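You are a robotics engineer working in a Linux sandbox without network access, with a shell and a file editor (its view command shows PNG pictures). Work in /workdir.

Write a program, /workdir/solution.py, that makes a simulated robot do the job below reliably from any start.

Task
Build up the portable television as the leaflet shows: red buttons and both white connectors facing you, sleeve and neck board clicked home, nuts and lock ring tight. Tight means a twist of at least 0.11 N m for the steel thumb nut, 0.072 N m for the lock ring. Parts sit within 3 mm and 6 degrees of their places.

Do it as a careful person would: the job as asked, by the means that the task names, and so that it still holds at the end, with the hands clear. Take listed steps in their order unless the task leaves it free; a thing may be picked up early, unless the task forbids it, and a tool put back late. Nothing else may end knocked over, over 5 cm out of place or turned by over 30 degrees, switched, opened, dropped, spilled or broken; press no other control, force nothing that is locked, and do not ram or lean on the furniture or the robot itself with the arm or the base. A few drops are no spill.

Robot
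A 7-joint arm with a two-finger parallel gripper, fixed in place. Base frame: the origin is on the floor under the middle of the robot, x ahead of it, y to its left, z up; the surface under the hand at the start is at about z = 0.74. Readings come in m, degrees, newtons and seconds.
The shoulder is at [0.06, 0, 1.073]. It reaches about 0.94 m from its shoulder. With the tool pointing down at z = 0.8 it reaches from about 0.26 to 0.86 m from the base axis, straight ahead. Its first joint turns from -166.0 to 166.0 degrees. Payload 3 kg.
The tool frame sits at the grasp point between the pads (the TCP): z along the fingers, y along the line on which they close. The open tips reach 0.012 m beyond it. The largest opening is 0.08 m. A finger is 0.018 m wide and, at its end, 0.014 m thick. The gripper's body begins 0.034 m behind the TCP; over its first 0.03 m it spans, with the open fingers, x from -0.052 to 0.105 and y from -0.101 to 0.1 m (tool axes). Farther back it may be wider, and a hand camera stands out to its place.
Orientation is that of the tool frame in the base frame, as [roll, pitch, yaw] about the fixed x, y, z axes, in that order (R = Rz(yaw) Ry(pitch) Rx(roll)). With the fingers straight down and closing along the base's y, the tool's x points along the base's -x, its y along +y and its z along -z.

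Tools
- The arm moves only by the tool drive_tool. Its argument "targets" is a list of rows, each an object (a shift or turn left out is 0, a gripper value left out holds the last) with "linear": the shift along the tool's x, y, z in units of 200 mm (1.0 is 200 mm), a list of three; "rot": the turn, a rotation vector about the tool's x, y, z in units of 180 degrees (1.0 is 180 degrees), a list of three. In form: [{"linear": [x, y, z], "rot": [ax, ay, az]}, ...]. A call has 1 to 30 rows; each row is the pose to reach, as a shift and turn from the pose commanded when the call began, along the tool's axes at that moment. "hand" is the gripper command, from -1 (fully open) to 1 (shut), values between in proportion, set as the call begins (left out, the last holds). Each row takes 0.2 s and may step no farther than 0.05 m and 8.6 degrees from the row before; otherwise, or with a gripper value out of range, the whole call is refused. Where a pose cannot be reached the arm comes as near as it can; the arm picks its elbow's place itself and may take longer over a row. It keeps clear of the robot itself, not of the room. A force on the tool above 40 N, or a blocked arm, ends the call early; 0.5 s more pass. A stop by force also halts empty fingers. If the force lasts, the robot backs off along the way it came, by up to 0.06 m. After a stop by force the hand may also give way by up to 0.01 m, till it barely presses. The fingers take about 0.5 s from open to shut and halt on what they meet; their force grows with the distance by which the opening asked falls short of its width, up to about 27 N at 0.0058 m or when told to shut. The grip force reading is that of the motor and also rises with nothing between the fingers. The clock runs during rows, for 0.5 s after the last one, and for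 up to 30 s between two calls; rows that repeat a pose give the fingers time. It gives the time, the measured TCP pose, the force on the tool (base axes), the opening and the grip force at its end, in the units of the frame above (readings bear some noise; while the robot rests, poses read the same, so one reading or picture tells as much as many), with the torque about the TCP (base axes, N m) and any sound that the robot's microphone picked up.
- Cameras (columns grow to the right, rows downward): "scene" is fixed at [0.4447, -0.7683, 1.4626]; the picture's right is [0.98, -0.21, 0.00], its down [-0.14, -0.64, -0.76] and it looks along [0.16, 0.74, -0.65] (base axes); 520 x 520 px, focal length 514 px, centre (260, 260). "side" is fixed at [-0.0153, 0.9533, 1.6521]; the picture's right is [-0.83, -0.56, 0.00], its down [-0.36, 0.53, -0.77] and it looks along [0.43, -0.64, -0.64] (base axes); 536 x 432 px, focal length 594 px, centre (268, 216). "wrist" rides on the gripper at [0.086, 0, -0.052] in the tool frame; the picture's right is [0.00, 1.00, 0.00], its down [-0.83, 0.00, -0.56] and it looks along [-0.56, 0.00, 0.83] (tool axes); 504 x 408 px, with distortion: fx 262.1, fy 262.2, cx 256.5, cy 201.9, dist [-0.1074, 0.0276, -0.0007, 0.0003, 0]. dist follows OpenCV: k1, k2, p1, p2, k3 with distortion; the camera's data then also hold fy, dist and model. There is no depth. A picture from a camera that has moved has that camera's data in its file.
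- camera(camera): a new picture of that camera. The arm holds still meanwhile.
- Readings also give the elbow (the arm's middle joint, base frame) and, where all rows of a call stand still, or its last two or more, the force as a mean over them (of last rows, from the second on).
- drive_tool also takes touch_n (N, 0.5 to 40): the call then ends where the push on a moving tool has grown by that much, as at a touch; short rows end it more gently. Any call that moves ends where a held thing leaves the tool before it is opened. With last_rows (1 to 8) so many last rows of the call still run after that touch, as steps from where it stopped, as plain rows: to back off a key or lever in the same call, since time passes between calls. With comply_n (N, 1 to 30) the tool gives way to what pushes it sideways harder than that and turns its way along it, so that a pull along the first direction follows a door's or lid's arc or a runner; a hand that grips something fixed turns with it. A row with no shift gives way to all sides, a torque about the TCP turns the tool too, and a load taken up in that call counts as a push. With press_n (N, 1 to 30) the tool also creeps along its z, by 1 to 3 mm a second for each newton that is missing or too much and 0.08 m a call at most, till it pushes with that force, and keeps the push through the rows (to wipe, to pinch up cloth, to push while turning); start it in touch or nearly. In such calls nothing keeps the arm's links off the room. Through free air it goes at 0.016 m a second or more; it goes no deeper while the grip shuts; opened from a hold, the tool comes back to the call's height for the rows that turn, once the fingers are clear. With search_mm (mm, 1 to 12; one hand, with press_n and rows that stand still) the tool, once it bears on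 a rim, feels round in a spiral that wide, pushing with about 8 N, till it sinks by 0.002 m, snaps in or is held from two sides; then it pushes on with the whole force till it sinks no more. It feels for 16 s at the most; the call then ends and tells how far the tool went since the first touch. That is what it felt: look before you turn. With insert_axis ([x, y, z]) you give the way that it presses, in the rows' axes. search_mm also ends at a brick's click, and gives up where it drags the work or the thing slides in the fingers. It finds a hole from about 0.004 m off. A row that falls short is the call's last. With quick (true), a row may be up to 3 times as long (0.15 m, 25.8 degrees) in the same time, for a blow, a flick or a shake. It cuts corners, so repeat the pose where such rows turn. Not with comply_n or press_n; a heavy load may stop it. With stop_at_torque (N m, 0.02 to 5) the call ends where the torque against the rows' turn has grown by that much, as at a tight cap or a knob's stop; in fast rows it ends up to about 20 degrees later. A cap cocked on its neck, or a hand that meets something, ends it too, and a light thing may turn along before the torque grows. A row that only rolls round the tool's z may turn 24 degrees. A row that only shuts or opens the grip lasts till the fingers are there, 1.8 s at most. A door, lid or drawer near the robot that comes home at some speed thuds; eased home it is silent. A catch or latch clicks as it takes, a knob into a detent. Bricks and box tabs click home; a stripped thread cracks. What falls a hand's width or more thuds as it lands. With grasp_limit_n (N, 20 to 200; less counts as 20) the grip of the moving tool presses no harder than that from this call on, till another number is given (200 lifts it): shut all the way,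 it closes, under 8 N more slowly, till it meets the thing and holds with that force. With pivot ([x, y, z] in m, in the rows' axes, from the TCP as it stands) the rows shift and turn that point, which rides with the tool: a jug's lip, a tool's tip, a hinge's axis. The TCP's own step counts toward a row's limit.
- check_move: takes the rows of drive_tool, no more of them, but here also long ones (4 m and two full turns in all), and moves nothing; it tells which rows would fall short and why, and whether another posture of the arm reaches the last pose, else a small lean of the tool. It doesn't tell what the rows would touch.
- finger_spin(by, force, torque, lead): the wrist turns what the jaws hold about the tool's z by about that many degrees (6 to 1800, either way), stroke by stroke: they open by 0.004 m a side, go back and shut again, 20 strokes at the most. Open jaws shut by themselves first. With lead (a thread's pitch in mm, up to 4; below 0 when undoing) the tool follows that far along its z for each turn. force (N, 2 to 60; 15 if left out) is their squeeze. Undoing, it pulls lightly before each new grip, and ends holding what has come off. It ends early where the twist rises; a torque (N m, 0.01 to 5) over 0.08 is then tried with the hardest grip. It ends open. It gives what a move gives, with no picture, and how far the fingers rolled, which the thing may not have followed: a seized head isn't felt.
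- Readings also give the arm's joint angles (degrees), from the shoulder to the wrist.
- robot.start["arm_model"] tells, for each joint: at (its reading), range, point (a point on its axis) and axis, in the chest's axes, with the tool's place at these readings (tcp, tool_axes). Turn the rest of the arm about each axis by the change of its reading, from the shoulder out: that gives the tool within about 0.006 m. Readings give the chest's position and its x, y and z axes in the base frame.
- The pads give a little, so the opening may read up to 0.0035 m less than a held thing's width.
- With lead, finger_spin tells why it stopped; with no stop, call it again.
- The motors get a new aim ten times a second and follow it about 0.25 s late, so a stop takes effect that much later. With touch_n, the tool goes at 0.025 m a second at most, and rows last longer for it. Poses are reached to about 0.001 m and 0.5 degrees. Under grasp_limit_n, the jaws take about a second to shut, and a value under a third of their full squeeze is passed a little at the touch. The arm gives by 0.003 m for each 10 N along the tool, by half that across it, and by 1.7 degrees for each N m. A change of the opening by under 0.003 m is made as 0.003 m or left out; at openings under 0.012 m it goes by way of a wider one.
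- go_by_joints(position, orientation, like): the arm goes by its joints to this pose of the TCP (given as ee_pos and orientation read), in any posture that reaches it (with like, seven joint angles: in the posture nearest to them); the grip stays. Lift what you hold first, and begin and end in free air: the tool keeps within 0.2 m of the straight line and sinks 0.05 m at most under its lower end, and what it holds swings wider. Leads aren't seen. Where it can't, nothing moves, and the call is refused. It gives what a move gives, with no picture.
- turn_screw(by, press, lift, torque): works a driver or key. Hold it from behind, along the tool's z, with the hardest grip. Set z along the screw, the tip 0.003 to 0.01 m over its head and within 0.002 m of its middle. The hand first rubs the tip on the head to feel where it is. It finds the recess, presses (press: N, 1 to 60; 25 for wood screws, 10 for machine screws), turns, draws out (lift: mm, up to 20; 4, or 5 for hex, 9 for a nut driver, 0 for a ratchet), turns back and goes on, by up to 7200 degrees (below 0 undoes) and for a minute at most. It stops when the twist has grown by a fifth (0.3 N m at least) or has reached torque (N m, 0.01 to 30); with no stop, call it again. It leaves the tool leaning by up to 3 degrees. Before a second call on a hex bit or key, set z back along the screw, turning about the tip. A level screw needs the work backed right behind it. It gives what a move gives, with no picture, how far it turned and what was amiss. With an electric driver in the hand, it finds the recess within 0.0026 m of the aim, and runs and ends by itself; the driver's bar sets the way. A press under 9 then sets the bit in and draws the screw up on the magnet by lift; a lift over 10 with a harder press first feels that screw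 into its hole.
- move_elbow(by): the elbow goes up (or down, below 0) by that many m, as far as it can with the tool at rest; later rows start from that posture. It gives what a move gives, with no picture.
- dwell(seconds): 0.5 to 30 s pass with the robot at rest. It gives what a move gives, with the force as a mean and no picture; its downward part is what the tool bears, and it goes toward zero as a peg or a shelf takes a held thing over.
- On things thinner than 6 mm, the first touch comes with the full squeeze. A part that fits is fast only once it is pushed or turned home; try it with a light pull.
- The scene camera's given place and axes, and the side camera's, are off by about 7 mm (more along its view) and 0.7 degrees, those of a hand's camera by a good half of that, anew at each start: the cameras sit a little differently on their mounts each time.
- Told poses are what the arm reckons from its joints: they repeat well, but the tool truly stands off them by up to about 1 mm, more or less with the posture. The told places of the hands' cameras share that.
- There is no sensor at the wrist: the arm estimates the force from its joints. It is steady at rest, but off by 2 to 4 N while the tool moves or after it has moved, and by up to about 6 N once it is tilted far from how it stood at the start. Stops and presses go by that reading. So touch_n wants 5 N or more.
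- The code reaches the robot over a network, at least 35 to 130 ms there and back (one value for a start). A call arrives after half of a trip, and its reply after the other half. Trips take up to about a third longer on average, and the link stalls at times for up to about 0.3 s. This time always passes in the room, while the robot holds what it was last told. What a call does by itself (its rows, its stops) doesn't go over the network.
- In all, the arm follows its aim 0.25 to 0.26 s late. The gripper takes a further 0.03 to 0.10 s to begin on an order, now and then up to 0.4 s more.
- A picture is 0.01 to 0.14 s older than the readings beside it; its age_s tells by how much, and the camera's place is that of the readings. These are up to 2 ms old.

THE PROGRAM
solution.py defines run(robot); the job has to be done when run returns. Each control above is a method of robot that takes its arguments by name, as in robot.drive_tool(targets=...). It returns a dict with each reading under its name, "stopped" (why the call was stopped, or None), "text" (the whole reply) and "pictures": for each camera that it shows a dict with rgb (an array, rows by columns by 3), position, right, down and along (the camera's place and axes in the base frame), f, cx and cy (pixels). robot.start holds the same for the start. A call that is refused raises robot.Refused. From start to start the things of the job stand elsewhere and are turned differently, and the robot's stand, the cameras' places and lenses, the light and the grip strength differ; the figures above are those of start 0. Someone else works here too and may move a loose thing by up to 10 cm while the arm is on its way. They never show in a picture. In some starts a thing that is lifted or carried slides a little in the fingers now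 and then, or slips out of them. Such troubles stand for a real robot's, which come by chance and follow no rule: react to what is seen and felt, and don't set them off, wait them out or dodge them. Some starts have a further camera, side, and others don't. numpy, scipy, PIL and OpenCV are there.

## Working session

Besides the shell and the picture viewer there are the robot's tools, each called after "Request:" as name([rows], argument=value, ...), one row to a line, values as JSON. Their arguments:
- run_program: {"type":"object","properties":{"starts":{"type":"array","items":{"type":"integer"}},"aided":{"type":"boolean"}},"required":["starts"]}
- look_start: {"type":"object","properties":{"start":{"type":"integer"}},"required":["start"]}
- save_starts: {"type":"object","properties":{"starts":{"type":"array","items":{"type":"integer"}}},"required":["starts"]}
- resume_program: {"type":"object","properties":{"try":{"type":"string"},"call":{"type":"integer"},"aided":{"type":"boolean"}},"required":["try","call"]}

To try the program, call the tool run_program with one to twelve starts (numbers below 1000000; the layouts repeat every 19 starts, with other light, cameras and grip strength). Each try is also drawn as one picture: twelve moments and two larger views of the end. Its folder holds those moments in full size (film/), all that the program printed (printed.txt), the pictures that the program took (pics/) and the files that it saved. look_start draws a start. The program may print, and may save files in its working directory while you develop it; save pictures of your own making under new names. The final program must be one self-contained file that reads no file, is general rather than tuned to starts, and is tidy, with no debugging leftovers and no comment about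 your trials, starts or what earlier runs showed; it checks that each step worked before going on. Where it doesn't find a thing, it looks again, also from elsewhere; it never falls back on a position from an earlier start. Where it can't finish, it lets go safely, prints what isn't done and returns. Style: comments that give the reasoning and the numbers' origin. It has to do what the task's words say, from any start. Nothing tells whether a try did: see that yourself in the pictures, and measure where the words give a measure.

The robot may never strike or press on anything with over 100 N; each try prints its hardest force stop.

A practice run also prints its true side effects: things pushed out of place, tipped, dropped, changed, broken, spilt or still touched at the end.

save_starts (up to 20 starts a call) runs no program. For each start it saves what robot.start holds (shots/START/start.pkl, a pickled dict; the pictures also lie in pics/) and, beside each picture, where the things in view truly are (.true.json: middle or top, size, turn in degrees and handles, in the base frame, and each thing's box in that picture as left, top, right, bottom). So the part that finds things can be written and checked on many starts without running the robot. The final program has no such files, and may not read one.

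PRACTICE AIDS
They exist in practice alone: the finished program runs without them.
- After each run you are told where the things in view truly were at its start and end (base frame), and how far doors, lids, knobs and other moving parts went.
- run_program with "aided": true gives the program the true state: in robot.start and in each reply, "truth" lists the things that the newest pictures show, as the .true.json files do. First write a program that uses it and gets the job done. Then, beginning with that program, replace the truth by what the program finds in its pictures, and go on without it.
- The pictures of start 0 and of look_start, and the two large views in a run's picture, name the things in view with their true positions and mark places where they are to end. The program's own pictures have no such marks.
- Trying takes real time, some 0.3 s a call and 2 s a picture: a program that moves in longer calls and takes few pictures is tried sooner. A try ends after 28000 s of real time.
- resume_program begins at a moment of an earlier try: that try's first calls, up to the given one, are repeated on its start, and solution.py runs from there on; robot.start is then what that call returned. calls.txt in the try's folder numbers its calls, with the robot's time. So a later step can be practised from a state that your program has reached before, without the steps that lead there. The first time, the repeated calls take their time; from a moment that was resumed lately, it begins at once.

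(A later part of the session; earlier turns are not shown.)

```bash
cd /workdir && cat src/5_job.py
```

```text
# ---------------------------------------------------------------- the job

# Camera places (x, y) and hand headings, 0.4 m over the table: a round about the middle of the arm's
# reach, so that what the tube hides in one picture shows in others.
ROUND = [(0.46, 0.28, 80), (0.42, 0.03, 90), (0.42, -0.27, 90), (0.42, -0.55, 70), (0.52, -0.36, 0),
         (0.72, -0.42, 90), (0.70, -0.10, -80), (0.70, 0.18, -80), (0.62, 0.45, -60), (0.52, 0.22, 0)]
BENCH, BENCH_HALF = pose((0.6, -0.03, TABLE)), (0.38, 0.58)     # what these pictures cover
SQUARE = range(-30, 31, 3)              # headings at which the big things may stand
MOUNT = (4, 4, 4, 0.5, 0.5, 0.5)        # by how much the hand camera's told place is off
BACK = pose((0, 0, -0.05))              # from a grip to the look before it
TIPS = 0.012                            # by which the fingertips reach beyond the TCP
# The share of its lines on edges from which a thing counts as seen: from afar, half hidden, and close by.
FAR, PARTLY, NEAR = 0.12, 0.22, 0.3

# Offsets (mm, along the tool's x and y) at which a part is tried again after it has caught on its guide.
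# The guides have 0.75 to 1 mm of play, and the pads centre a part along y but not along x.
FEELING = [(0, 0), (0.8, 0), (-0.8, 0), (0, 0.8), (0, -0.8), (1.6, 0), (-1.6, 0),
           (0.9, 0.9), (-0.9, -0.9), (0.9, -0.9), (-0.9, 0.9), (2.4, 0), (-2.4, 0)]
PINCH_TURN = 16     # the most that a pinch is asked to turn a part; from about 25 degrees the pads' friction jams it

LOOP_END, LOOP_SIDE = 0.09, 0.073       # from the loop's middle to the rods of its short and long sides
# The TCP's y and z in the set's frame (mm), and the hand's lean, as it lays the loop: 7 mm or more off the neck.
LANYARD = [(-110, 430, 0), (-110, 256, 0), (0, 256, 10), (38, 256, 25), (44, 210, 36), (48, 165, 42),
           (65, 135, 43), (81, 100, 41), (87, 78, 38)]


def hand_yaw(T):
    return yaw_of(T @ tool_pose((0, 0, 0), 0))


def awkward(T):
    """The cost of a hand's heading. Near the end of the last joint's range the whole arm has to twist."""
    off = abs(wrap(hand_yaw(T) + LIMITS[6].mean() - np.degrees(np.arctan2(T[1, 3], T[0, 3]))))
    return 0.02 * off + 60 * (off > 150)


class Job:
    def __init__(self, robot):
        self.robot, self.arm, self.troubles = robot, Arm(robot), (Trouble, robot.Refused)
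        self.set, self.pegs, self.parts = television(), peg_board(), loose_parts()
        named = {part.name: part for part in self.parts}
        self.board, self.loop = named["button board"], named["degaussing loop"]
        self.leaflet, self.tray, self.wall = leaflet(), tray(), wall()
        self.things = self.arm.things
        self.things += [self.set, self.pegs, *self.parts, self.leaflet, self.tray, self.wall]
        self.eye = Eye(self.things)

    # ---- looking

    def look(self):
        self.arm.read(self.robot.dwell(seconds=0.5))        # the arm still settles after a fast move
        view = View(self.robot.camera(camera="wrist")["pictures"]["wrist"], self.arm.pose, self.arm.opening)
        if self.eye.mount is not None:
            self.eye.place(view)
        return view

    def look_round(self, turn):
        """Pictures of the whole bench. Until the set is found, anything may stand anywhere, as high as it."""
        unknown = [Thing("unknown", [Solid(0, 245, (400, 800, 0))], BENCH)] * (self.set.pose is None)
        self.things += unknown
        views = []
        try:
            for x, y, yaw in ROUND:
                self.arm.travel(tool_pose((x, y, TABLE + 0.4), yaw + turn, 10) @ pose((-0.086, 0, 0.052)))
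                views.append(self.look())
        finally:
            for thing in unknown:
                self.things.remove(thing)
        return views

    def look_round_neck(self):
        """Pictures from four sides of the neck. Errors of the camera's mount turn with the hand, the set
        does not, so both can be told apart; and the arm stands as it will when it puts parts there."""
        poses = [self.set.pose @ tool_pose((0, 0, 0.27 + 0.03 * bool(self.arm.load)), yaw) for yaw in (-90, 0, 90, 170)]
        self.arm.travel(*poses)
        views = []
        for T in poses:
            self.arm.roll(T)
            views.append(self.look())
        return views

    def put_set(self, at):
        self.set.pose = at
        for part in self.parts:
            if part.placed is not None:
                part.pose = at @ part.seat

    def fit_set(self, views, spans, mount=(0,) * 6):
        sure = self.eye.fit(self.set, views, (5, 5, 0, 0, 0, 1), spans, mount)
        self.put_set(self.set.pose)
        return sure

    def set_moved(self, part, view):
        """The set is loose. If the picture has the part's seat farther off than the 2 mm that one picture
        is good to, the set is measured anew from four sides."""
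        last = self.set.pose
        sure, seen = self.fit_set([view], (6, 4, 3, 2)), self.set.pose
        self.put_set(last)
        if sure < FAR:
            raise Trouble("the set is not where it was")
        if norm(((seen - last) @ part.seat)[:3, 3]) < 2 * MM:
            return False
        self.fit_set(self.look_round_neck(), (10, 7, 5, 3, 2, 1.5))
        return True

    def survey(self, turn=0):
        """Find the set, what stands about it, and the parts that are still loose."""
        eye, last = self.eye, self.set.pose
        views = self.look_round(turn)
        mount = MOUNT if last is None else (0,) * 6
        if last is None:
            eye.settle(views)
        fits = []
        for guess in [next(eye.guesses(self.set, views, BENCH, BENCH_HALF, 0.006, SQUARE))] + [last] * (last is not None):
            self.put_set(guess)
            fits.append((self.fit_set(views, (10, 7, 5, 3, 2), mount), self.set.pose))
        sure, at = max(fits, key=lambda fit: fit[0])
        self.put_set(at if sure > FAR else last)
        if sure <= FAR:
            raise Trouble("the set is not to be seen")
        if last is None:
            self.find_fixtures(views)
        views += self.look_round_neck()
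        self.fit_set(views, (4, 3, 2, 1.5), mount)
        self.find_parts([part for part in self.parts if part.placed is None and part is not self.arm.load], views)

    def find_fixtures(self, views):
        """The peg board, and what the arm has to keep off: leaflet, tray, the table's edge and the wall.
        The leaflet also tells the colour of the light."""
        eye = self.eye
        behind = moved(self.set.pose, (0.26, 0, 0)), (0.14, 0.5)
        for thing, area in ((self.pegs, (BENCH, BENCH_HALF)), (self.leaflet, behind), (self.tray, (BENCH, (0.38, 0.7)))):
            thing.pose = next(g for g in eye.guesses(thing, views, *area, 0.004, SQUARE) if eye.vacant(thing, g))
            eye.fit(thing, views, (5, 5, 0, 0, 0, 2), (5, 3, 2))
        eye.white = 3 * eye.colour(self.leaflet, PAPER, views)
        across = eye.plan(views, BENCH, (125, 100), 0.004, None)[..., 0].mean(0)
        x = BENCH[0, 3] + np.arange(-125, 126) * 0.004
        self.arm.edge = x[np.argmax(across * (x < 0.35))]
        self.wall.pose = pose((x[np.argmax(across * (x > 0.97))], 0, TABLE))

    def find_parts(self, parts, views):
        """Large parts first, so that no small one takes a rim of theirs for its own.
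        Rings are sought on their pegs, and like all else on the table if they are not there."""
        for part in parts:
            part.pose = None
        for part in sorted(parts, key=lambda p: max(s.radius for s in p.solids))[::-1]:
            if part is self.board:      # seen from above it is only a line; the look before the grip checks it
                part.pose = self.pegs.pose @ RACK
                continue
            on_peg = part.period and part.name.endswith("ring")
            if on_peg and self.eye.find(part, views, raised(self.pegs.pose, PEG_LEVEL), 0.11, tries=6) > PARTLY:
                continue
            if self.eye.find(part, views, BENCH, BENCH_HALF, tries=4) < FAR:
                part.pose = None

    def see(self, part):
        """A close look at where the part was last seen. Gives how far it lies from there (mm)."""
        last, view, leeway = part.pose, self.look(), (3, 3, 0, 0, 0, 5 * bool(part.period))
        sure = self.eye.track(part, view, leeway, [(*4 * heading(a), 0, 0, 0) for a in range(0, 360, 60)])
        if part.body == "round":
            self.eye.aim(part, view)
        if part.period:
            turns = (-24, -12, 12, 24) + (90, 180, -90) * (part.body == "square")
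            sure = self.eye.track(part, view, leeway, [(0, 0, 0, 0, 0, turn) for turn in turns])
        if sure < (PARTLY if part is self.board else NEAR):     # the rack hides the board's lower half
            raise Trouble("it is not where it was")
        return norm(apply(part.pose, part.skin) - apply(last, part.skin)).max() / MM

    # ---- taking

    def seats(self, part, grasp, gap=2):
        """Tool poses at which the part is as low in its seat as the hand is to bring it, best first."""
        low = raised(self.set.pose @ part.seat, part.low - part.seat[2, 3])
        down = np.array([low @ pose(yaw=yaw) @ inv(grasp) for yaw in range(0, 360, part.period or 15)])
        best = 40 if part.period else 120       # a round part may have to be turned, clockwise
        for T in sorted(down[self.arm.hand_room(down, part.width + 8 * MM, self.parts) > gap * MM],
                        key=lambda T: abs(wrap(hand_yaw(T) - best))):
            if self.arm.posture(raised(T, part.entry + 0.012 - part.low), T) is not None:
                yield T

    def grips(self, part, at, shapes):
        """Of grips given as (heading, tilt, slide off the middle, cost), those that the hand can reach on
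        the part if it lies at `at`, best first: the tool pose in the part's frame, and the opening.
        Leaning fingers reach lower with their corners, so their TCP keeps 17 mm over the table."""
        grips = np.array([tool_pose(UP * max(part.grip, TABLE + (0.017 if tilt else TIPS + MM) - at[2, 3])
                                    + heading(yaw) * slide, yaw, tilt) for yaw, tilt, slide, _ in shapes])
        way = [at @ grips @ pose((0, 0, -back)) for back in (0, 0.025, 0.05)] + [pose(UP * 0.03) @ at @ grips]
        options = []
        for spare in (16, 8):
            opening = min(part.width + spare * MM, 0.078)
            room = np.min([self.arm.hand_room(T, opening, [part]) for T in way], axis=0) / MM
            options += [(cost + 2 * max(0, 12 - r) - spare / 2 + awkward(at @ G), G, opening)
                        for (yaw, _, _, cost), G, r in zip(shapes, grips, room) if r > 2 and (spare == 16 or yaw in part.turns)]
        for _, G, opening in sorted(options, key=lambda o: o[0]):
            if self.arm.posture(at @ G @ BACK, at @ G, raised(at @ G, 0.04)) is not None:
                yield G, opening

    def direct_grip(self, part, at):
        """An upright, square grip with which the part can go straight to its seat, or None."""
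        mark = part.solids[-1].frame[:3, 3] * (part.body == "round")    # best on the camera's side, where it shows
        grips = self.grips(part, at, [(yaw, 0, 0, 15 * bool(part.period and yaw % 90) + 40 * (heading(yaw) @ mark > MM))
                                      for yaw in part.turns])
        return next((g for g in grips if next(self.seats(part, inv(g[0])), None) is not None), None)

    def any_grip(self, part):
        """A grip that will do to fetch the part out of a far or tight place: leaning, askew or off its middle."""
        skews = {(yaw + skew) % 360: abs(skew) for skew in (15, -15, 10, -10, 5, -5, 0) for yaw in part.turns}
        shapes = [(yaw, tilt, slide, abs(tilt) + skew + 20 * bool(slide)) for yaw, skew in skews.items()
                  for tilt in (0, 10, -10, 20, -20, 25, 30, 35, 40, 45, 50) for slide in (0, part.slack)]
        for grip in self.grips(part, part.pose, shapes):
            return grip
        raise Trouble("the hand cannot get at it")

    def pick(self, part):
        """Lift the part. True if the grip suits its seat. The grip is planned anew if the close look
        finds the part farther off than the open fingers allow for."""
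        arm = self.arm
        for _ in range(3):
            direct = self.direct_grip(part, part.pose)
            G, opening = direct or self.any_grip(part)
            arm.fingers(opening)
            arm.travel(part.pose @ G @ BACK, part.pose @ G, raised(part.pose @ G, 0.04))
            if self.see(part) < 5:
                break
        self.grip(part, G)
        arm.line(raised(arm.aim, 0.01), step=0.005)
        arm.line(raised(arm.aim, 0.03))
        return direct is not None

    def grip(self, part, G):
        """Go on to the tool pose G on the part and shut the fingers; they draw it to the middle between them."""
        arm, T = self.arm, part.pose @ G
        arm.line(T @ pose((0, 0, -0.025)))
        flat = T[2, 3] < TABLE + TIPS + 2 * MM and T[0, 3] > arm.edge
        if not arm.line(raised(T, 2 * MM * flat), touch_n=10):
            raise Trouble("the fingers met something")
        if flat:        # the told height is good to 1 mm only, and fingers that shut on the table jam
            arm.line(raised(T, -8 * MM), step=0.001, touch_n=6)
            arm.line(raised(arm.aim, MM))
        arm.fingers(0, grasp_limit_n=200)
        if not -3 * MM < arm.opening - part.width < 10 * MM:
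            raise Trouble("the fingers did not get it")
        arm.load, arm.grasp = part, inv(arm.pose) @ part.pose
        arm.grasp[1, 3] = inv(G)[1, 3]

    def release(self, spare=8):
        self.arm.load = None
        self.arm.fingers(self.arm.opening + spare * MM)

    def put_down(self, part):
        """Stand the held part on a free place before the set, turned so that it can be gripped upright."""
        arm, grasp = self.arm, self.arm.grasp
        places = np.array([(x, y, TABLE + 0.01) for x in (0.4, 0.43, 0.46) for y in np.arange(-0.4, 0.41, 0.04)])
        room = np.min([t.distance(places, 0.2) for t in self.things if t.pose is not None and t is not part], axis=0)
        for place in places[np.argsort(norm(places - (0.44, part.pose[1, 3], TABLE)) * 0.1 - np.minimum(room, 0.11))[:8]]:
            hands = [pose(place - UP * 0.01, yaw) @ inv(grasp) for yaw in range(0, 360, 15)]
            # So near the robot, fingers that point away from it would fold the wrist through its straight line.
            for T in sorted(hands, key=lambda T: 500 * T[0, 2] + abs(wrap(hand_yaw(T) - 40))):
                at = T @ grasp
                if (arm.hand_room(np.array([T, T @ BACK]), part.width + 0.016).min() > 3 * MM
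                        and arm.posture(raised(T, 0.04), T, T @ BACK) is not None and self.direct_grip(part, at)):
                    arm.travel(raised(T, 0.04), T, T @ BACK)
                    arm.line(raised(T, 0.015))      # it may hang lower in the fingers than thought
                    if not arm.line(raised(T, -1 * MM), step=0.001, touch_n=6):
< truncated lines 265-301 >
...@ gripped @ inv(arm.grasp)

    def lower(self, part, T):
        """Feel the part down its guide to the tool pose T. One that has caught on the guide's end
        stops 8 mm or more too high; it is lifted off and tried a little to one side."""
        arm = self.arm
        above = part.entry - part.low
        for x, y in FEELING:
            tried = T @ pose((x * MM, y * MM, 0))
            arm.line(raised(tried, above + 3 * MM))
            arm.line(tried, step=0.002, touch_n=6)
            above = arm.pose[2, 3] - T[2, 3]
            if above < 5 * MM and (not part.thread or self.start_thread(part)):
                return
            above = max(above, 5 * MM)
            arm.line(raised(arm.aim, T[2, 3] + above + 3 * MM - arm.aim[2, 3]))
        arm.line(raised(T, part.entry + 0.012 - part.low))
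        raise Trouble("it does not go down to its seat")

    def stroke(self, part):
        """The hand's headings in the set's frame from and to which it can turn the part, the present one within them."""
        arm = self.arm
        now = hand_yaw(inv(self.set.pose) @ arm.aim)
        yaws = now + np.arange(-130, 131, 2)
        hands = np.array([self.set.pose @ part.seat @ tool_pose(UP * part.thread.grip, yaw) for yaw in yaws])
        barred = arm.hand_room(hands, part.width + 8 * MM, self.parts) < 6 * MM
        barred |= np.abs(arm.q[0, 6] + now - yaws - LIMITS[6].mean()) > np.ptp(LIMITS[6]) / 2 - 20
        first = min([now + 110, *yaws[barred & (yaws > now)] - 2])
        return first, now, max([first - 160, *yaws[barred & (yaws < now)] + 2])

    def start_thread(self, part):
        """Give the held part a first turn. True if it then stands a light pull: the arm gives by 0.4 mm
        a newton, so the hand stays behind if the part is fast, and 2.5 mm do not lift the set."""
        arm = self.arm
        _, now, last = self.stroke(part)
        start = arm.aim
        arm.roll(raised(start, -0.5 * MM - part.thread.pitch * (now - last) / 360) @ pose(yaw=now - last))
        down = arm.pose[2, 3]
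        arm.line(raised(arm.aim, down + 2.5 * MM - arm.aim[2, 3]))
        fast = arm.pose[2, 3] - down < 1.2 * MM
        if fast:
            arm.line(raised(arm.aim, -2.5 * MM))
            part.thread.turn -= now - last
        else:
            arm.roll(raised(start, 4 * MM))
        return fast

    def click(self):
        """Push until the part snaps in. The arm gives by 0.5 mm a newton here, and the catches take 18 N."""
        arm = self.arm
        for _ in range(10):
            if "snap" in arm.text:
                return
            if arm.force[2] > 30:
                break
            arm.line(raised(arm.aim, -0.002))
        raise Trouble("it did not click")

    def screw(self, part):
        """Turn the part home stroke by stroke, then on until it takes its torque. The long strokes of
        finger_spin would swing the hand into the tube, so it only does the last bit, where it feels the twist."""
        arm, thread = self.arm, part.thread
        first, _, last = self.stroke(part)

        def hand(yaw):
            return self.set.pose @ part.seat @ tool_pose(UP * (thread.grip + thread.pitch * thread.turn / 360), yaw)

        self.release(6)
        while thread.turn > 10:
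            stroke = min(first - last, thread.turn)
            arm.roll(hand(last + stroke))
            arm.fingers(0, grasp_limit_n=20)
            if abs(arm.opening - part.width) > 3 * MM:
                raise Trouble("it is not on its thread")
            thread.turn -= stroke
            arm.roll(hand(last))
            self.release(6)
        for torque in [thread.torque] * 3 + [0.8 * thread.torque] * 9:      # a weak grip slips before the full torque
            arm.roll(hand(first))
            arm.read(self.robot.finger_spin(by=float(min(first - last - 20, 85)), force=30, torque=torque))
            arm.aim = arm.pose
            if "rose to the torque" in arm.text:
                return
        raise Trouble("it does not get tight")

    def in_seat(self, part):
        """Whether a picture shows the part in its seat."""
        view = self.look()
        self.set_moved(part, view)
        seat = part.pose
        sure = self.eye.fit(part, [view], (1, 1, 2, 2, 2, 4 * bool(part.period)), (4, 3, 2, 1.5))
        if part.pinch:
            self.eye.spin(part, view)
        off, part.pose = untwist(inv(seat) @ part.pose), seat
        part.askew = off[5]
        return sure > PARTLY and norm(off[:3]) < 3 and norm(off[3:5]) < 5

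    def square_up(self, part, turn):
        """Nothing on the neck holds a part's heading, and it may turn in the fingers or as it drops. So pinch its
        connector, lug or tabs from both sides: that turns them to `turn`, and the opening shows that it has."""
        arm, (at, yaw, tilt, width) = self.arm, part.pinch
        T = self.set.pose @ pose(yaw=turn) @ tool_pose(np.array(at) * MM, yaw, tilt)
        arm.fingers((width + 32) * MM)
        arm.travel(T @ BACK, T)
        if not arm.line(T, step=0.005, touch_n=10):
            raise Trouble("the fingers met something")
        arm.fingers(0, grasp_limit_n=20)
        off = arm.opening - width * MM
        self.release(12)
        arm.line(wait=5, opening=(width + 1) * MM)      # easing a squeeze can flick a light part; this sweeps it back
        self.release(12)
        arm.line(T @ BACK)
        if abs(off) > 2 * MM:
            raise Trouble("it does not turn square")

    def take_again(self, part):
        """Go back to a part that was let go on its guide. True if it needs the hand, which then holds it as before."""
        arm = self.arm

        def go_there():
            T = self.set.pose @ part.placed
            arm.travel(raised(T, 0.05), T)
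            return T

        arm.fingers(part.width + 8 * MM)
        if not part.thread:
            go_there()
            if self.in_seat(part):
                return False
        part.pose, part.placed = go_there() @ arm.grasp, None
        self.grip(part, inv(arm.grasp))
        return True

    def mount(self, part):
        """Any part but the loop, from where it lies, or from where an earlier attempt left it on its guide."""
        arm = self.arm
        if part.placed is None:
            self.take(part)
            self.lower(part, self.bring(part))
            if part.snaps:
                self.click()
        if arm.load or self.take_again(part):
            part.placed = inv(self.set.pose) @ arm.aim
            if part.thread:
                self.screw(part)
            else:
                self.release()
            arm.line(raised(arm.aim, 0.05))
            if not self.in_seat(part):
                raise Trouble("it is not in its seat")
        steps = int(abs(part.askew) / PINCH_TURN)
        shared = part.pinch and part.pinch == self.parts[self.parts.index(part) + 1].pinch
        if part.pinch and (steps or not shared):        # one pinch after the last ring takes the tabs of all six
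            for turn in np.linspace(part.askew, 0, steps + 2)[1:]:
                self.square_up(part, turn)

    # ---- the loop

    def drag_way(self, loop):
        """The grip on a short side of the loop, and the tool poses by which it is dragged until that
        side stands 0.04 m out over the table's edge: of the ways the arm can go, the clearest and straightest."""
        arm, ways = self.arm, []
        for side, y in itertools.product(PAIR, (0.41, 0.35, 0.47)):
            G = tool_pose((0, side * LOOP_END, loop.grip), 90 * side - 90)
            start = loop.pose @ G
            halfway = moved(start, (arm.edge + 0.16, y - 0.05, TABLE) - loop.pose[:3, 3])
            way = [raised(T, 0.01) for T in (start, halfway, tool_pose((arm.edge - 0.04, y, TABLE + loop.grip), 75))]
            path = np.array([start] + [T for A, B in zip(way, way[1:]) for T in between(A, B, 0.02, 8)])
            rod = apply(raised(np.eye(4), -0.01) @ path @ inv(G), loop.skin)
            gap = np.minimum(arm.room(rod, np.zeros(len(loop.skin)), [loop]), arm.hand_room(path, 0.025, [loop]))
            turn = abs(wrap(hand_yaw(start) - 75))
            ways.append((turn + 300 * abs(y - 0.41) + 2e4 * np.maximum(0, 0.012 - gap).sum(), G, way))
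        for _, G, way in sorted(ways, key=lambda way: way[0]):
            if arm.posture(raised(way[0], 0.08), raised(way[0], -0.01), *way) is not None:
                return G, way
        raise Trouble("the hand cannot get at it")

    def drag(self, loop):
        """Off the bare table the fingertips only just catch the 8 mm rod, and it rolls out of them as the loop
        droops. So drag it until it overhangs the table's edge, where it can be taken deep in the pads' groove."""
        arm = self.arm
        arm.fingers(0.025)
        for _ in range(3):
            G, way = self.drag_way(loop)
            arm.travel(raised(way[0], 0.08), loop.pose @ G, *way)
            if self.see(loop) < 8:
                break
        self.grip(loop, G)
        arm.line(raised(arm.aim, 0.01))
        arm.line(*way[1:], step=0.03)
        arm.line(raised(arm.aim, -0.009))
        self.release(17)
        loop.pose = way[-1] @ inv(raised(G, 0.01))
        arm.line(raised(arm.aim, 0.09))
        self.see(loop)

    def lay(self, loop):
        """Take the loop by its overhanging side, leaning by 40 degrees as the hand has to beside the neck,
        and lay it over the neck like a lanyard: far side first, the hand close by the neck."""
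        arm = self.arm
        side = min(PAIR, key=lambda side: side * loop.pose[0, 1])
        far = pose((0, -side * LOOP_END, 0.002), 90 * side)
        grips = [far @ pose(tilt=-rise) @ pose((2 * LOOP_END, 0, 0), 0, 40) @ tool_pose((0, 0, 0), -90) for rise in (0, 20, 40)]
        arc = [loop.pose @ G for G in grips]
        arm.travel(loop.pose @ tool_pose((0, side * LOOP_END, 0.04), 90 * side - 90), arc[0] @ pose((0, 0, -0.025)), *arc)
        self.grip(loop, grips[0])
        arm.line(*arc[1:], raised(arc[-1], 0.1))
        path = [self.set.pose @ twist([0, y, z, -lean, 0, 0]) @ tool_pose((0, 0, 0), 0) for y, z, lean in LANYARD]
        arm.travel(*path)
        arm.line(*path[1:3], step=0.03)
        loop.placed = inv(self.set.pose) @ path[-1]     # from here on it is round the neck
        arm.line(*path[3:], step=0.03)
        self.release(15)
        arm.line(arm.aim @ BACK)

    def at_rod(self, side, out, z):
        """The tool pose with the fingertips z mm high and `out` mm outside the loop's rod on one side of the tube."""
        lean = {0: -20, 180: -10}.get(side, 0)      # on the long sides an upright hand would touch the tube
        reach = LOOP_SIDE + 2 * MM if lean else LOOP_END        # leaning fingertips stand farther in than the TCP
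        return self.set.pose @ tool_pose(heading(side) * (reach + out * MM) + UP * (z + 12) * MM, side + 180, lean)

    def press_rod(self, side):
        """Feel with shut fingers for the loop's rod on one side of the tube, and give its height over its
        seat. The rod may have come to rest on the tube's rim, 54 mm high; then it is wiped off outwards."""
        arm, hand = self.arm, functools.partial(self.at_rod, side)
        arm.travel(hand(0, 90), hand(6, 44))
        if arm.line(hand(0, 57), step=0.003, touch_n=5):
            arm.line(hand(6, 57))
        else:
            arm.line(moved(arm.aim, (hand(6, 0) - hand(0, 0))[:3, 3]), step=0.002)
        arm.line(hand(6, 42), step=0.002, touch_n=6)
        height = arm.pose[2, 3] - hand(6, 48)[2, 3]
        arm.line(hand(6, 90))
        return height

    def nudge_rod(self, side):
        """The loop has over 2 mm of play. Push it towards the middle with the fingers' edge, which
        meets a rod that is in its place at just under 13 mm: half a finger and half the rod."""
        arm, hand = self.arm, functools.partial(self.at_rod, side)
        arm.travel(hand(18, 90), hand(18, 39))
        if arm.line(hand(18, 55)) and arm.line(hand(18, 39), touch_n=6):
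            arm.line(hand(12.8, 39), step=0.002, touch_n=6)
        arm.line(hand(18, 42), hand(18, 90))

    def mount_loop(self, loop):
        """Black on the dark shell, a loop that hangs on the tube's rim looks like one that is down on
        the lugs. So its short sides are checked by touch; if one is high, all sides are pressed first."""
        if loop.placed is None:
            self.drag(loop)
            self.lay(loop)
        self.arm.fingers(0)
        self.fit_set(self.look_round_neck(), (10, 7, 5, 3, 2, 1.5))
        for sides in ((90, -90), (180, 0, 90, -90)):
            heights = np.array([self.press_rod(side) for side in sides][-2:])
            if np.abs(heights).max() < 3 * MM:
                self.nudge_rod(-90)
                return self.nudge_rod(90)
        if heights.max() < -3 * MM:
            loop.placed = None
        raise Trouble("it is not down on the lugs")

    # ---- the whole

    def let_go(self):
        """Empty the hand without dropping anything, and draw it back."""
        arm = self.arm
        if arm.load and arm.load.placed is not None:
            arm.load = None
        if arm.load and arm.load is not self.loop:
            with contextlib.suppress(*self.troubles):
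                return self.put_down(arm.load)
        with contextlib.suppress(*self.troubles):
            if arm.load:
                arm.line(raised(arm.aim, TABLE + 0.014 - arm.aim[2, 3]), touch_n=6)
        with contextlib.suppress(*self.troubles):
            self.release()
            arm.line(arm.aim @ BACK)

    def build(self):
        """Mount the parts in the leaflet's order. After any trouble, empty the hand and look at everything
        anew, from other sides than before. Gives up after a few troubles with the same part."""
        known = False
        for part in self.parts:
            for attempt in range(8):
                try:
                    if not known:
                        self.survey((0, 25, -25)[attempt % 3])
                        known = True
                    if part.pose is None:
                        raise Trouble("it is not to be seen")
                    if not part.fitted:
                        (self.mount_loop if part is self.loop else self.mount)(part)
                    part.fitted = True
                    break
                except self.troubles as trouble:
                    print(f"{part.name}: {trouble}")
                    if self.arm.load is not self.board:     # that would fall flat, and could not be taken up again
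                        self.let_go()
                    known = False
            else:
                return self.let_go()


def run(robot):
    job = Job(robot)
    job.build()
    with contextlib.suppress(*job.troubles):
        job.arm.line(raised(job.arm.aim, 0.08))
    left = [part.name for part in job.parts if not part.fitted]
    print("Not done: " + ", ".join(left) if left else "The television is built up.")
```

```bash
cd /workdir && sed -n 262,305p src/5_job.py; cat src/4_parts.py; cat src/0_head.py
```

```text
                    arm.travel(raised(T, 0.04), T, T @ BACK)
                    arm.line(raised(T, 0.015))      # it may hang lower in the fingers than thought
                    if not arm.line(raised(T, -1 * MM), step=0.001, touch_n=6):
                        arm.line(raised(arm.aim, MM))       # with a thin part, the fingertips touch first
                    self.release(12)
                    part.pose = at
                    arm.line(arm.aim @ BACK)
                    return
        raise Trouble("there is no free place to put it down")

    def take(self, part):
        """Get the part into the hand in a grip that suits its seat, if need be by way of a nearer place."""
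        for _ in range(3):
            if self.arm.load is part or self.pick(part):
                return
            self.put_down(part)
        raise Trouble("it cannot be gripped upright")

    # ---- putting

    def bring(self, part, measured=False):
        """Carry the part over its seat and see how it sits in the fingers, in which it may have sunk or turned.
        Gives the tool pose at the seat. One that has sunk by 3 mm hangs by too little to be pushed."""
        arm, gripped = self.arm, self.arm.grasp
        T = next(self.seats(part, gripped, gap=0), None)
        if T is None:
            raise Trouble("it cannot reach its seat in this grip")
        arm.travel(raised(T, part.entry + 0.012 - part.low), T)
        view, turns = self.look(), bool(part.period and not part.pinch)
        if not measured and self.set_moved(part, view):
            return self.bring(part, True)
        slides = [(0, 0, z, 0, 0, 0) for z in (-2, 2, 5, 8)] + [(0, 0, 0, 0, 0, a) for a in range(-30, 31, 10) if a * turns]
        seen = self.eye.track(part, view, (1, 0.3, 1, 0, 0, 3 * turns), slides, arm.pose) > PARTLY
        if part.pinch:
            self.eye.spin(part, view)
        if seen:
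            arm.grasp = inv(view.hand.pose) @ part.pose
        if part is not self.board and (not seen or norm((arm.grasp - gripped)[:3, 3]) > 3 * MM):
            raise Trouble("it has slid in the fingers")
        return T @ gripped @ inv(arm.grasp)

    def lower(self, part, T):
        """Feel the part down its guide to the tool pose T. One that has caught on the guide's end
        stops 8 mm or more too high; it is lifted off and tried a little to one side."""
# ---------------------------------------------------------------- the things of the job
# Sizes are in mm, as measured in close pictures. The set's frame has its origin under the neck, x away
# from the side with the buttons and y away from the speaker. Each part is given as it sits in the set.

STUDS = [(-50, -145.2), (50, -145.2)]
STUD_TIP, POST_TOP, PLUG_TOP = 20.4, 24.7, 232.1
RACK = pose((0.09, 0.04, 0.008))        # the button board's foot, on the peg board
PAPER = np.array([(s / 2 - 1, y, s * 0.866) for s in range(10, 280, 10) for y in range(-200, 201, 20)]) * MM   # on the leaflet
PEG_LEVEL = 0.02                        # at which the rings lie on their pegs


def television():
    bezel = dict(size=(100, 147.3, 10.5), at=(-7.4, -37.5))
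    solids = [Solid(0, 5, lines="", **bezel), Solid(4, 21, hole=(97, 144.3, 7.5), lines="f", **bezel),
              Solid(5, 54, (66, 84, 21), lines=""), Solid(54, 110, (65, 82, 21), top=29, lines=""),
              Solid(110, 150, 26, top=11, lines=""), Solid(150.3, 222.6, 11, lines="bs"), Solid(222.6, PLUG_TOP, 8)]
    for i, k in itertools.product(PAIR, PAIR):      # the tube's brass lugs on their pillars
        solids += [Solid(38.6, 40.1, (15.6, 8.2, 0), at=(68 * i, 85.1 * k), yaw=45 * i * k, lines="t"),
                   Solid(5, 38.6, 5.8, at=(76 * i, 93 * k), lines="s")]
    solids += [Solid(105, 121.5, (6.9, 4.9, 0), at=32 * heading(a), yaw=a, lines="f") for a in (0, 120, 240)]
    for at in STUDS:
        solids += [Solid(5, 11.9, 7.9, at=at), Solid(11.9, STUD_TIP, 2.1, at=at, lines="fs")]
    solids += [Solid(5, POST_TOP, (4.6, 3.9, 0), at=(-92.1, 30.2 * k), lines="ts") for k in PAIR]
    return Thing("television", solids)


def peg_board():
    solids = [Solid(0, 8, (110, 100, 0), lines="t")]
    for at in itertools.product((-70, 10), (-70, 0, 70)):
        solids += [Solid(8, 20, 18, at=at, lines=""), Solid(20, 25, 13, at=at, lines="t")]
    return Thing("peg board", solids + [Solid(8, 28, (4.3, 4.5, 0), at=(90, 40 + 30 * k), lines="") for k in PAIR])


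def leaflet():
    """The card with its prop, from the middle of its foot. It slopes by 60 degrees, and is found by
    the lines that part its pictures: three rows, and short pieces of the columns."""
    marks = [(s, 0, (0.5, 211, 0)) for s in (7, 101, 190)] + [(55, y, (10, 0.5, 0)) for y in (-211, -41, 121.5, 211)]
    marks += [(145, y * k, (10, 0.5, 0)) for y in (41, 121.5, 211) for k in PAIR]
    lines = [Solid(s * 0.866, s * 0.866 + 0.1, size, at=(s / 2 - 1, y), lines="t") for s, y, size in marks]
    return Thing("leaflet", [Solid(0, 285, (165, 216, 0), top=(1, 216, 0), at=(165, 0), lines="")] + lines)


def tray():
    return Thing("tray", [Solid(0, 29.5, (74, 59, 6), hole=(72, 57, 4), lines="t")])


def wall():
    return Thing("wall", [Solid(0, 900, (100, 900, 0), at=(100, 0), lines="")])


class Thread:
    """`pitch` in mm. `turn`: the degrees still to go until just short of tight, from the thread's length.
    `grip`: the TCP's height over the foot while turning (mm), at which the fingertips keep off what lies under it.
    `torque`: the twist to end with, well over what the task asks, since the arm only estimates it."""

    def __init__(self, pitch, turn, grip, torque):
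        self.pitch, self.turn, self.grip, self.torque = pitch * MM, turn, grip * MM, torque


class Part(Thing):
    """A loose part; lengths in mm.
    seat:  where its foot ends in the set.
    low:   how far down the hand brings its foot; from there it drops, or is pushed or screwed home.
           On the neck the hand's body would meet the plug if it went lower.
    grip:  the TCP's height over its foot, and the opening read there.
    entry: the height at which it meets its guide.
    turns: the hand's headings at which it can be gripped; slack: how far off its middle.
    body:  "round" or "square" if only its last solid, a connector or lug, tells its heading.
    pinch: where the fingers take its connector, lug or tabs once it is seated: the TCP's place in the set, the
           hand's heading and lean (8 mm or more off the neck), and the width between the fingers."""

    def __init__(self, name, solids, seat, low, grip, entry=PLUG_TOP, turns=range(0, 360, 15), slack=4,
                 period=360, body=None, tint=None, thread=None, snaps=False, pinch=None):
        super().__init__(name, solids, period=period, tint=tint)
        self.seat, self.entry, self.low = pose(np.array(seat) * MM), entry * MM, low * MM
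        self.grip, self.width = np.array(grip) * MM
        self.turns, self.slack = [turn % 360 for turn in turns], slack * MM
        self.body, self.thread, self.snaps, self.pinch = body, thread, snaps, pinch
        self.placed = None      # once it is on its guide for good: the tool's pose then, in the set's frame
        self.askew = 0          # by how much it was last seen turned in its seat
        self.fitted = False


def loose_parts():
    """In the leaflet's order."""
    switches = [s for y in (-17, 0, 17) for s in (Solid(19.5, 26, (1.6, 3.9, 0), at=(-2.4, y), lines="ts"),
                                                  Solid(21, 24.5, (2, 1.7, 0), at=(-6, y), lines=""))]
    holes = [Solid(2, 2.01, 3.1, at=(x, 0), lines="t") for x, _ in STUDS]
    tabs = [Solid(0, 2.8, (5, 4, 0), at=(25 * k, 0), lines="t") for k in PAIR]
    flats = [22.5 * k for k in range(16) if k % 8 not in (3, 4, 5)]     # of a ring's 16, those clear of its tabs
    tints = {"brown": (0.44, 0.26), "blue": (0.25, 0.435), "white": (0.33, 0.34)}
    return [
        Part("button board", [Solid(0, 40, (0.6, 30.1, 0))] + switches,
             (-92.1, 0, 4), 14, (40, 59.5), POST_TOP, turns=(0, 180)),
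        Part("speaker", [Solid(0, 2, (59, 25, 0), lines="t"), Solid(2, 15, (32, 22, 22), top=13, lines=""),
                         Solid(15, 27.7, 16.1, lines="ts")] + holes,
             (0, STUDS[0][1], 11.9), 11.9, (27, 33.3), STUD_TIP, period=180, tint=((8, 27.7), (0.395, 0.255))),
        *(Part("thumb nut", [Solid(0, 16.2, 9, hole=2.5, lines="t")],
               (*at, 13.7), 18, (17, 17), STUD_TIP, period=0, tint=((6, 16), (0.32, 0.34)),
               thread=Thread(0.8, 2120, 21.5, 0.16)) for at in STUDS),
        Part("degaussing loop", [Solid(2, 5, (77, 94.2, 35.6), hole=(68.2, 85.3, 26.8), lines="t")],
             (0, 0, 40), 40, (13.5, 7), period=180),
        Part("yoke", [Solid(0, 6, 36, lines="f"), Solid(6, 32.5, 34, top=21, lines=""), Solid(32.5, 40.5, 24.1),
                      Solid(40.5, 52.3, 15.4, hole=11.6, lines="ts"),
                      Solid(25, 34.3, (5.4, 12.9, 0), at=(-29.8, 0), lines="ts")],
             (0, 0, 121.6), 143.5, (58, 30.4), turns=range(0, 360, 45), body="round", pinch=((-35, 0, 159), 180, 10, 25.8)),
        Part("clamp", [Solid(0, 10.2, 18.1, hole=15.8, lines="t"), Solid(1, 9, (4.1, 3.9, 0), at=(0, -22.1), lines="t")],
             (0, 0, 162), 184, (17.5, 34.8), turns=(45, 90, 135, 225, 270, 315), body="round",
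             pinch=((0, -33.3, 172), 90, -30, 7.5)),
        Part("sleeve", [Solid(0, 3.5, 18.8, lines="bs"), Solid(3.5, 29.5, 13.5, hole=11.6, lines="ts")],
             (0, 0, 174), 174, (30, 27.5), period=0, tint=((16, 3.5), (0.305, 0.355)), snaps=True),
        *(Part(colour + " ring", [Solid(0, 3, 21.1, hole=14.8, lines="t")] + tabs, (0, 0, 177.5 + 3 * k),
               max(192.5, 180.5 + 3 * k), (9.5, 41), turns=flats, period=180, tint=((18, 3), tints[colour]),
               pinch=((-32.5, 0, 189.5), 0, -3, 8))
          for k, colour in enumerate(colour for colour in tints for _ in PAIR)),
        Part("lock ring", [Solid(0, 10.7, 20.2, hole=14.9)],
             (0, 0, 195.4), 198, (15.5, 39.1), period=0, tint=((17.5, 10.7), (0.46, 0.27)),
             thread=Thread(1.5, 960, 15.5, 0.15)),
        Part("neck board", [Solid(0, 12.4, 12, lines=""), Solid(12.4, 14, (25.9, 25.9, 0), lines="t"),
                            Solid(14, 22.8, (3.5, 11, 0), at=(-20.6, 0))],
             (0, 0, 222), 222, (15, 50.8), turns=(0, 90, 180, 270), slack=15, body="square",
             tint=((12, 14), (0.2, 0.33)), snaps=True)]
"""Builds up the portable television in the leaflet's order: button board, speaker, two thumb nuts,
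degaussing loop, yoke, clamp, sleeve, two brown, two blue and two white rings, lock ring, neck board.

The guides have under 1 mm of play and the fixed cameras are off by 7 mm, so all seeing is done with
the hand camera. Each thing is described by a few simple solids, whose lines are laid over the edges in
the pictures; the set serves as the target that calibrates the camera on its mount. The same solids keep
hand and arm off everything.

A part is looked at closely, gripped, looked at again in the fingers, felt down its guide, clicked or
screwed home, and then checked in its seat. After any trouble the hand is emptied, the bench is surveyed
anew and the step is tried again.

Lengths are in m and angles in degrees, except where mm are named. Poses are 4 x 4 matrices.
"""
```

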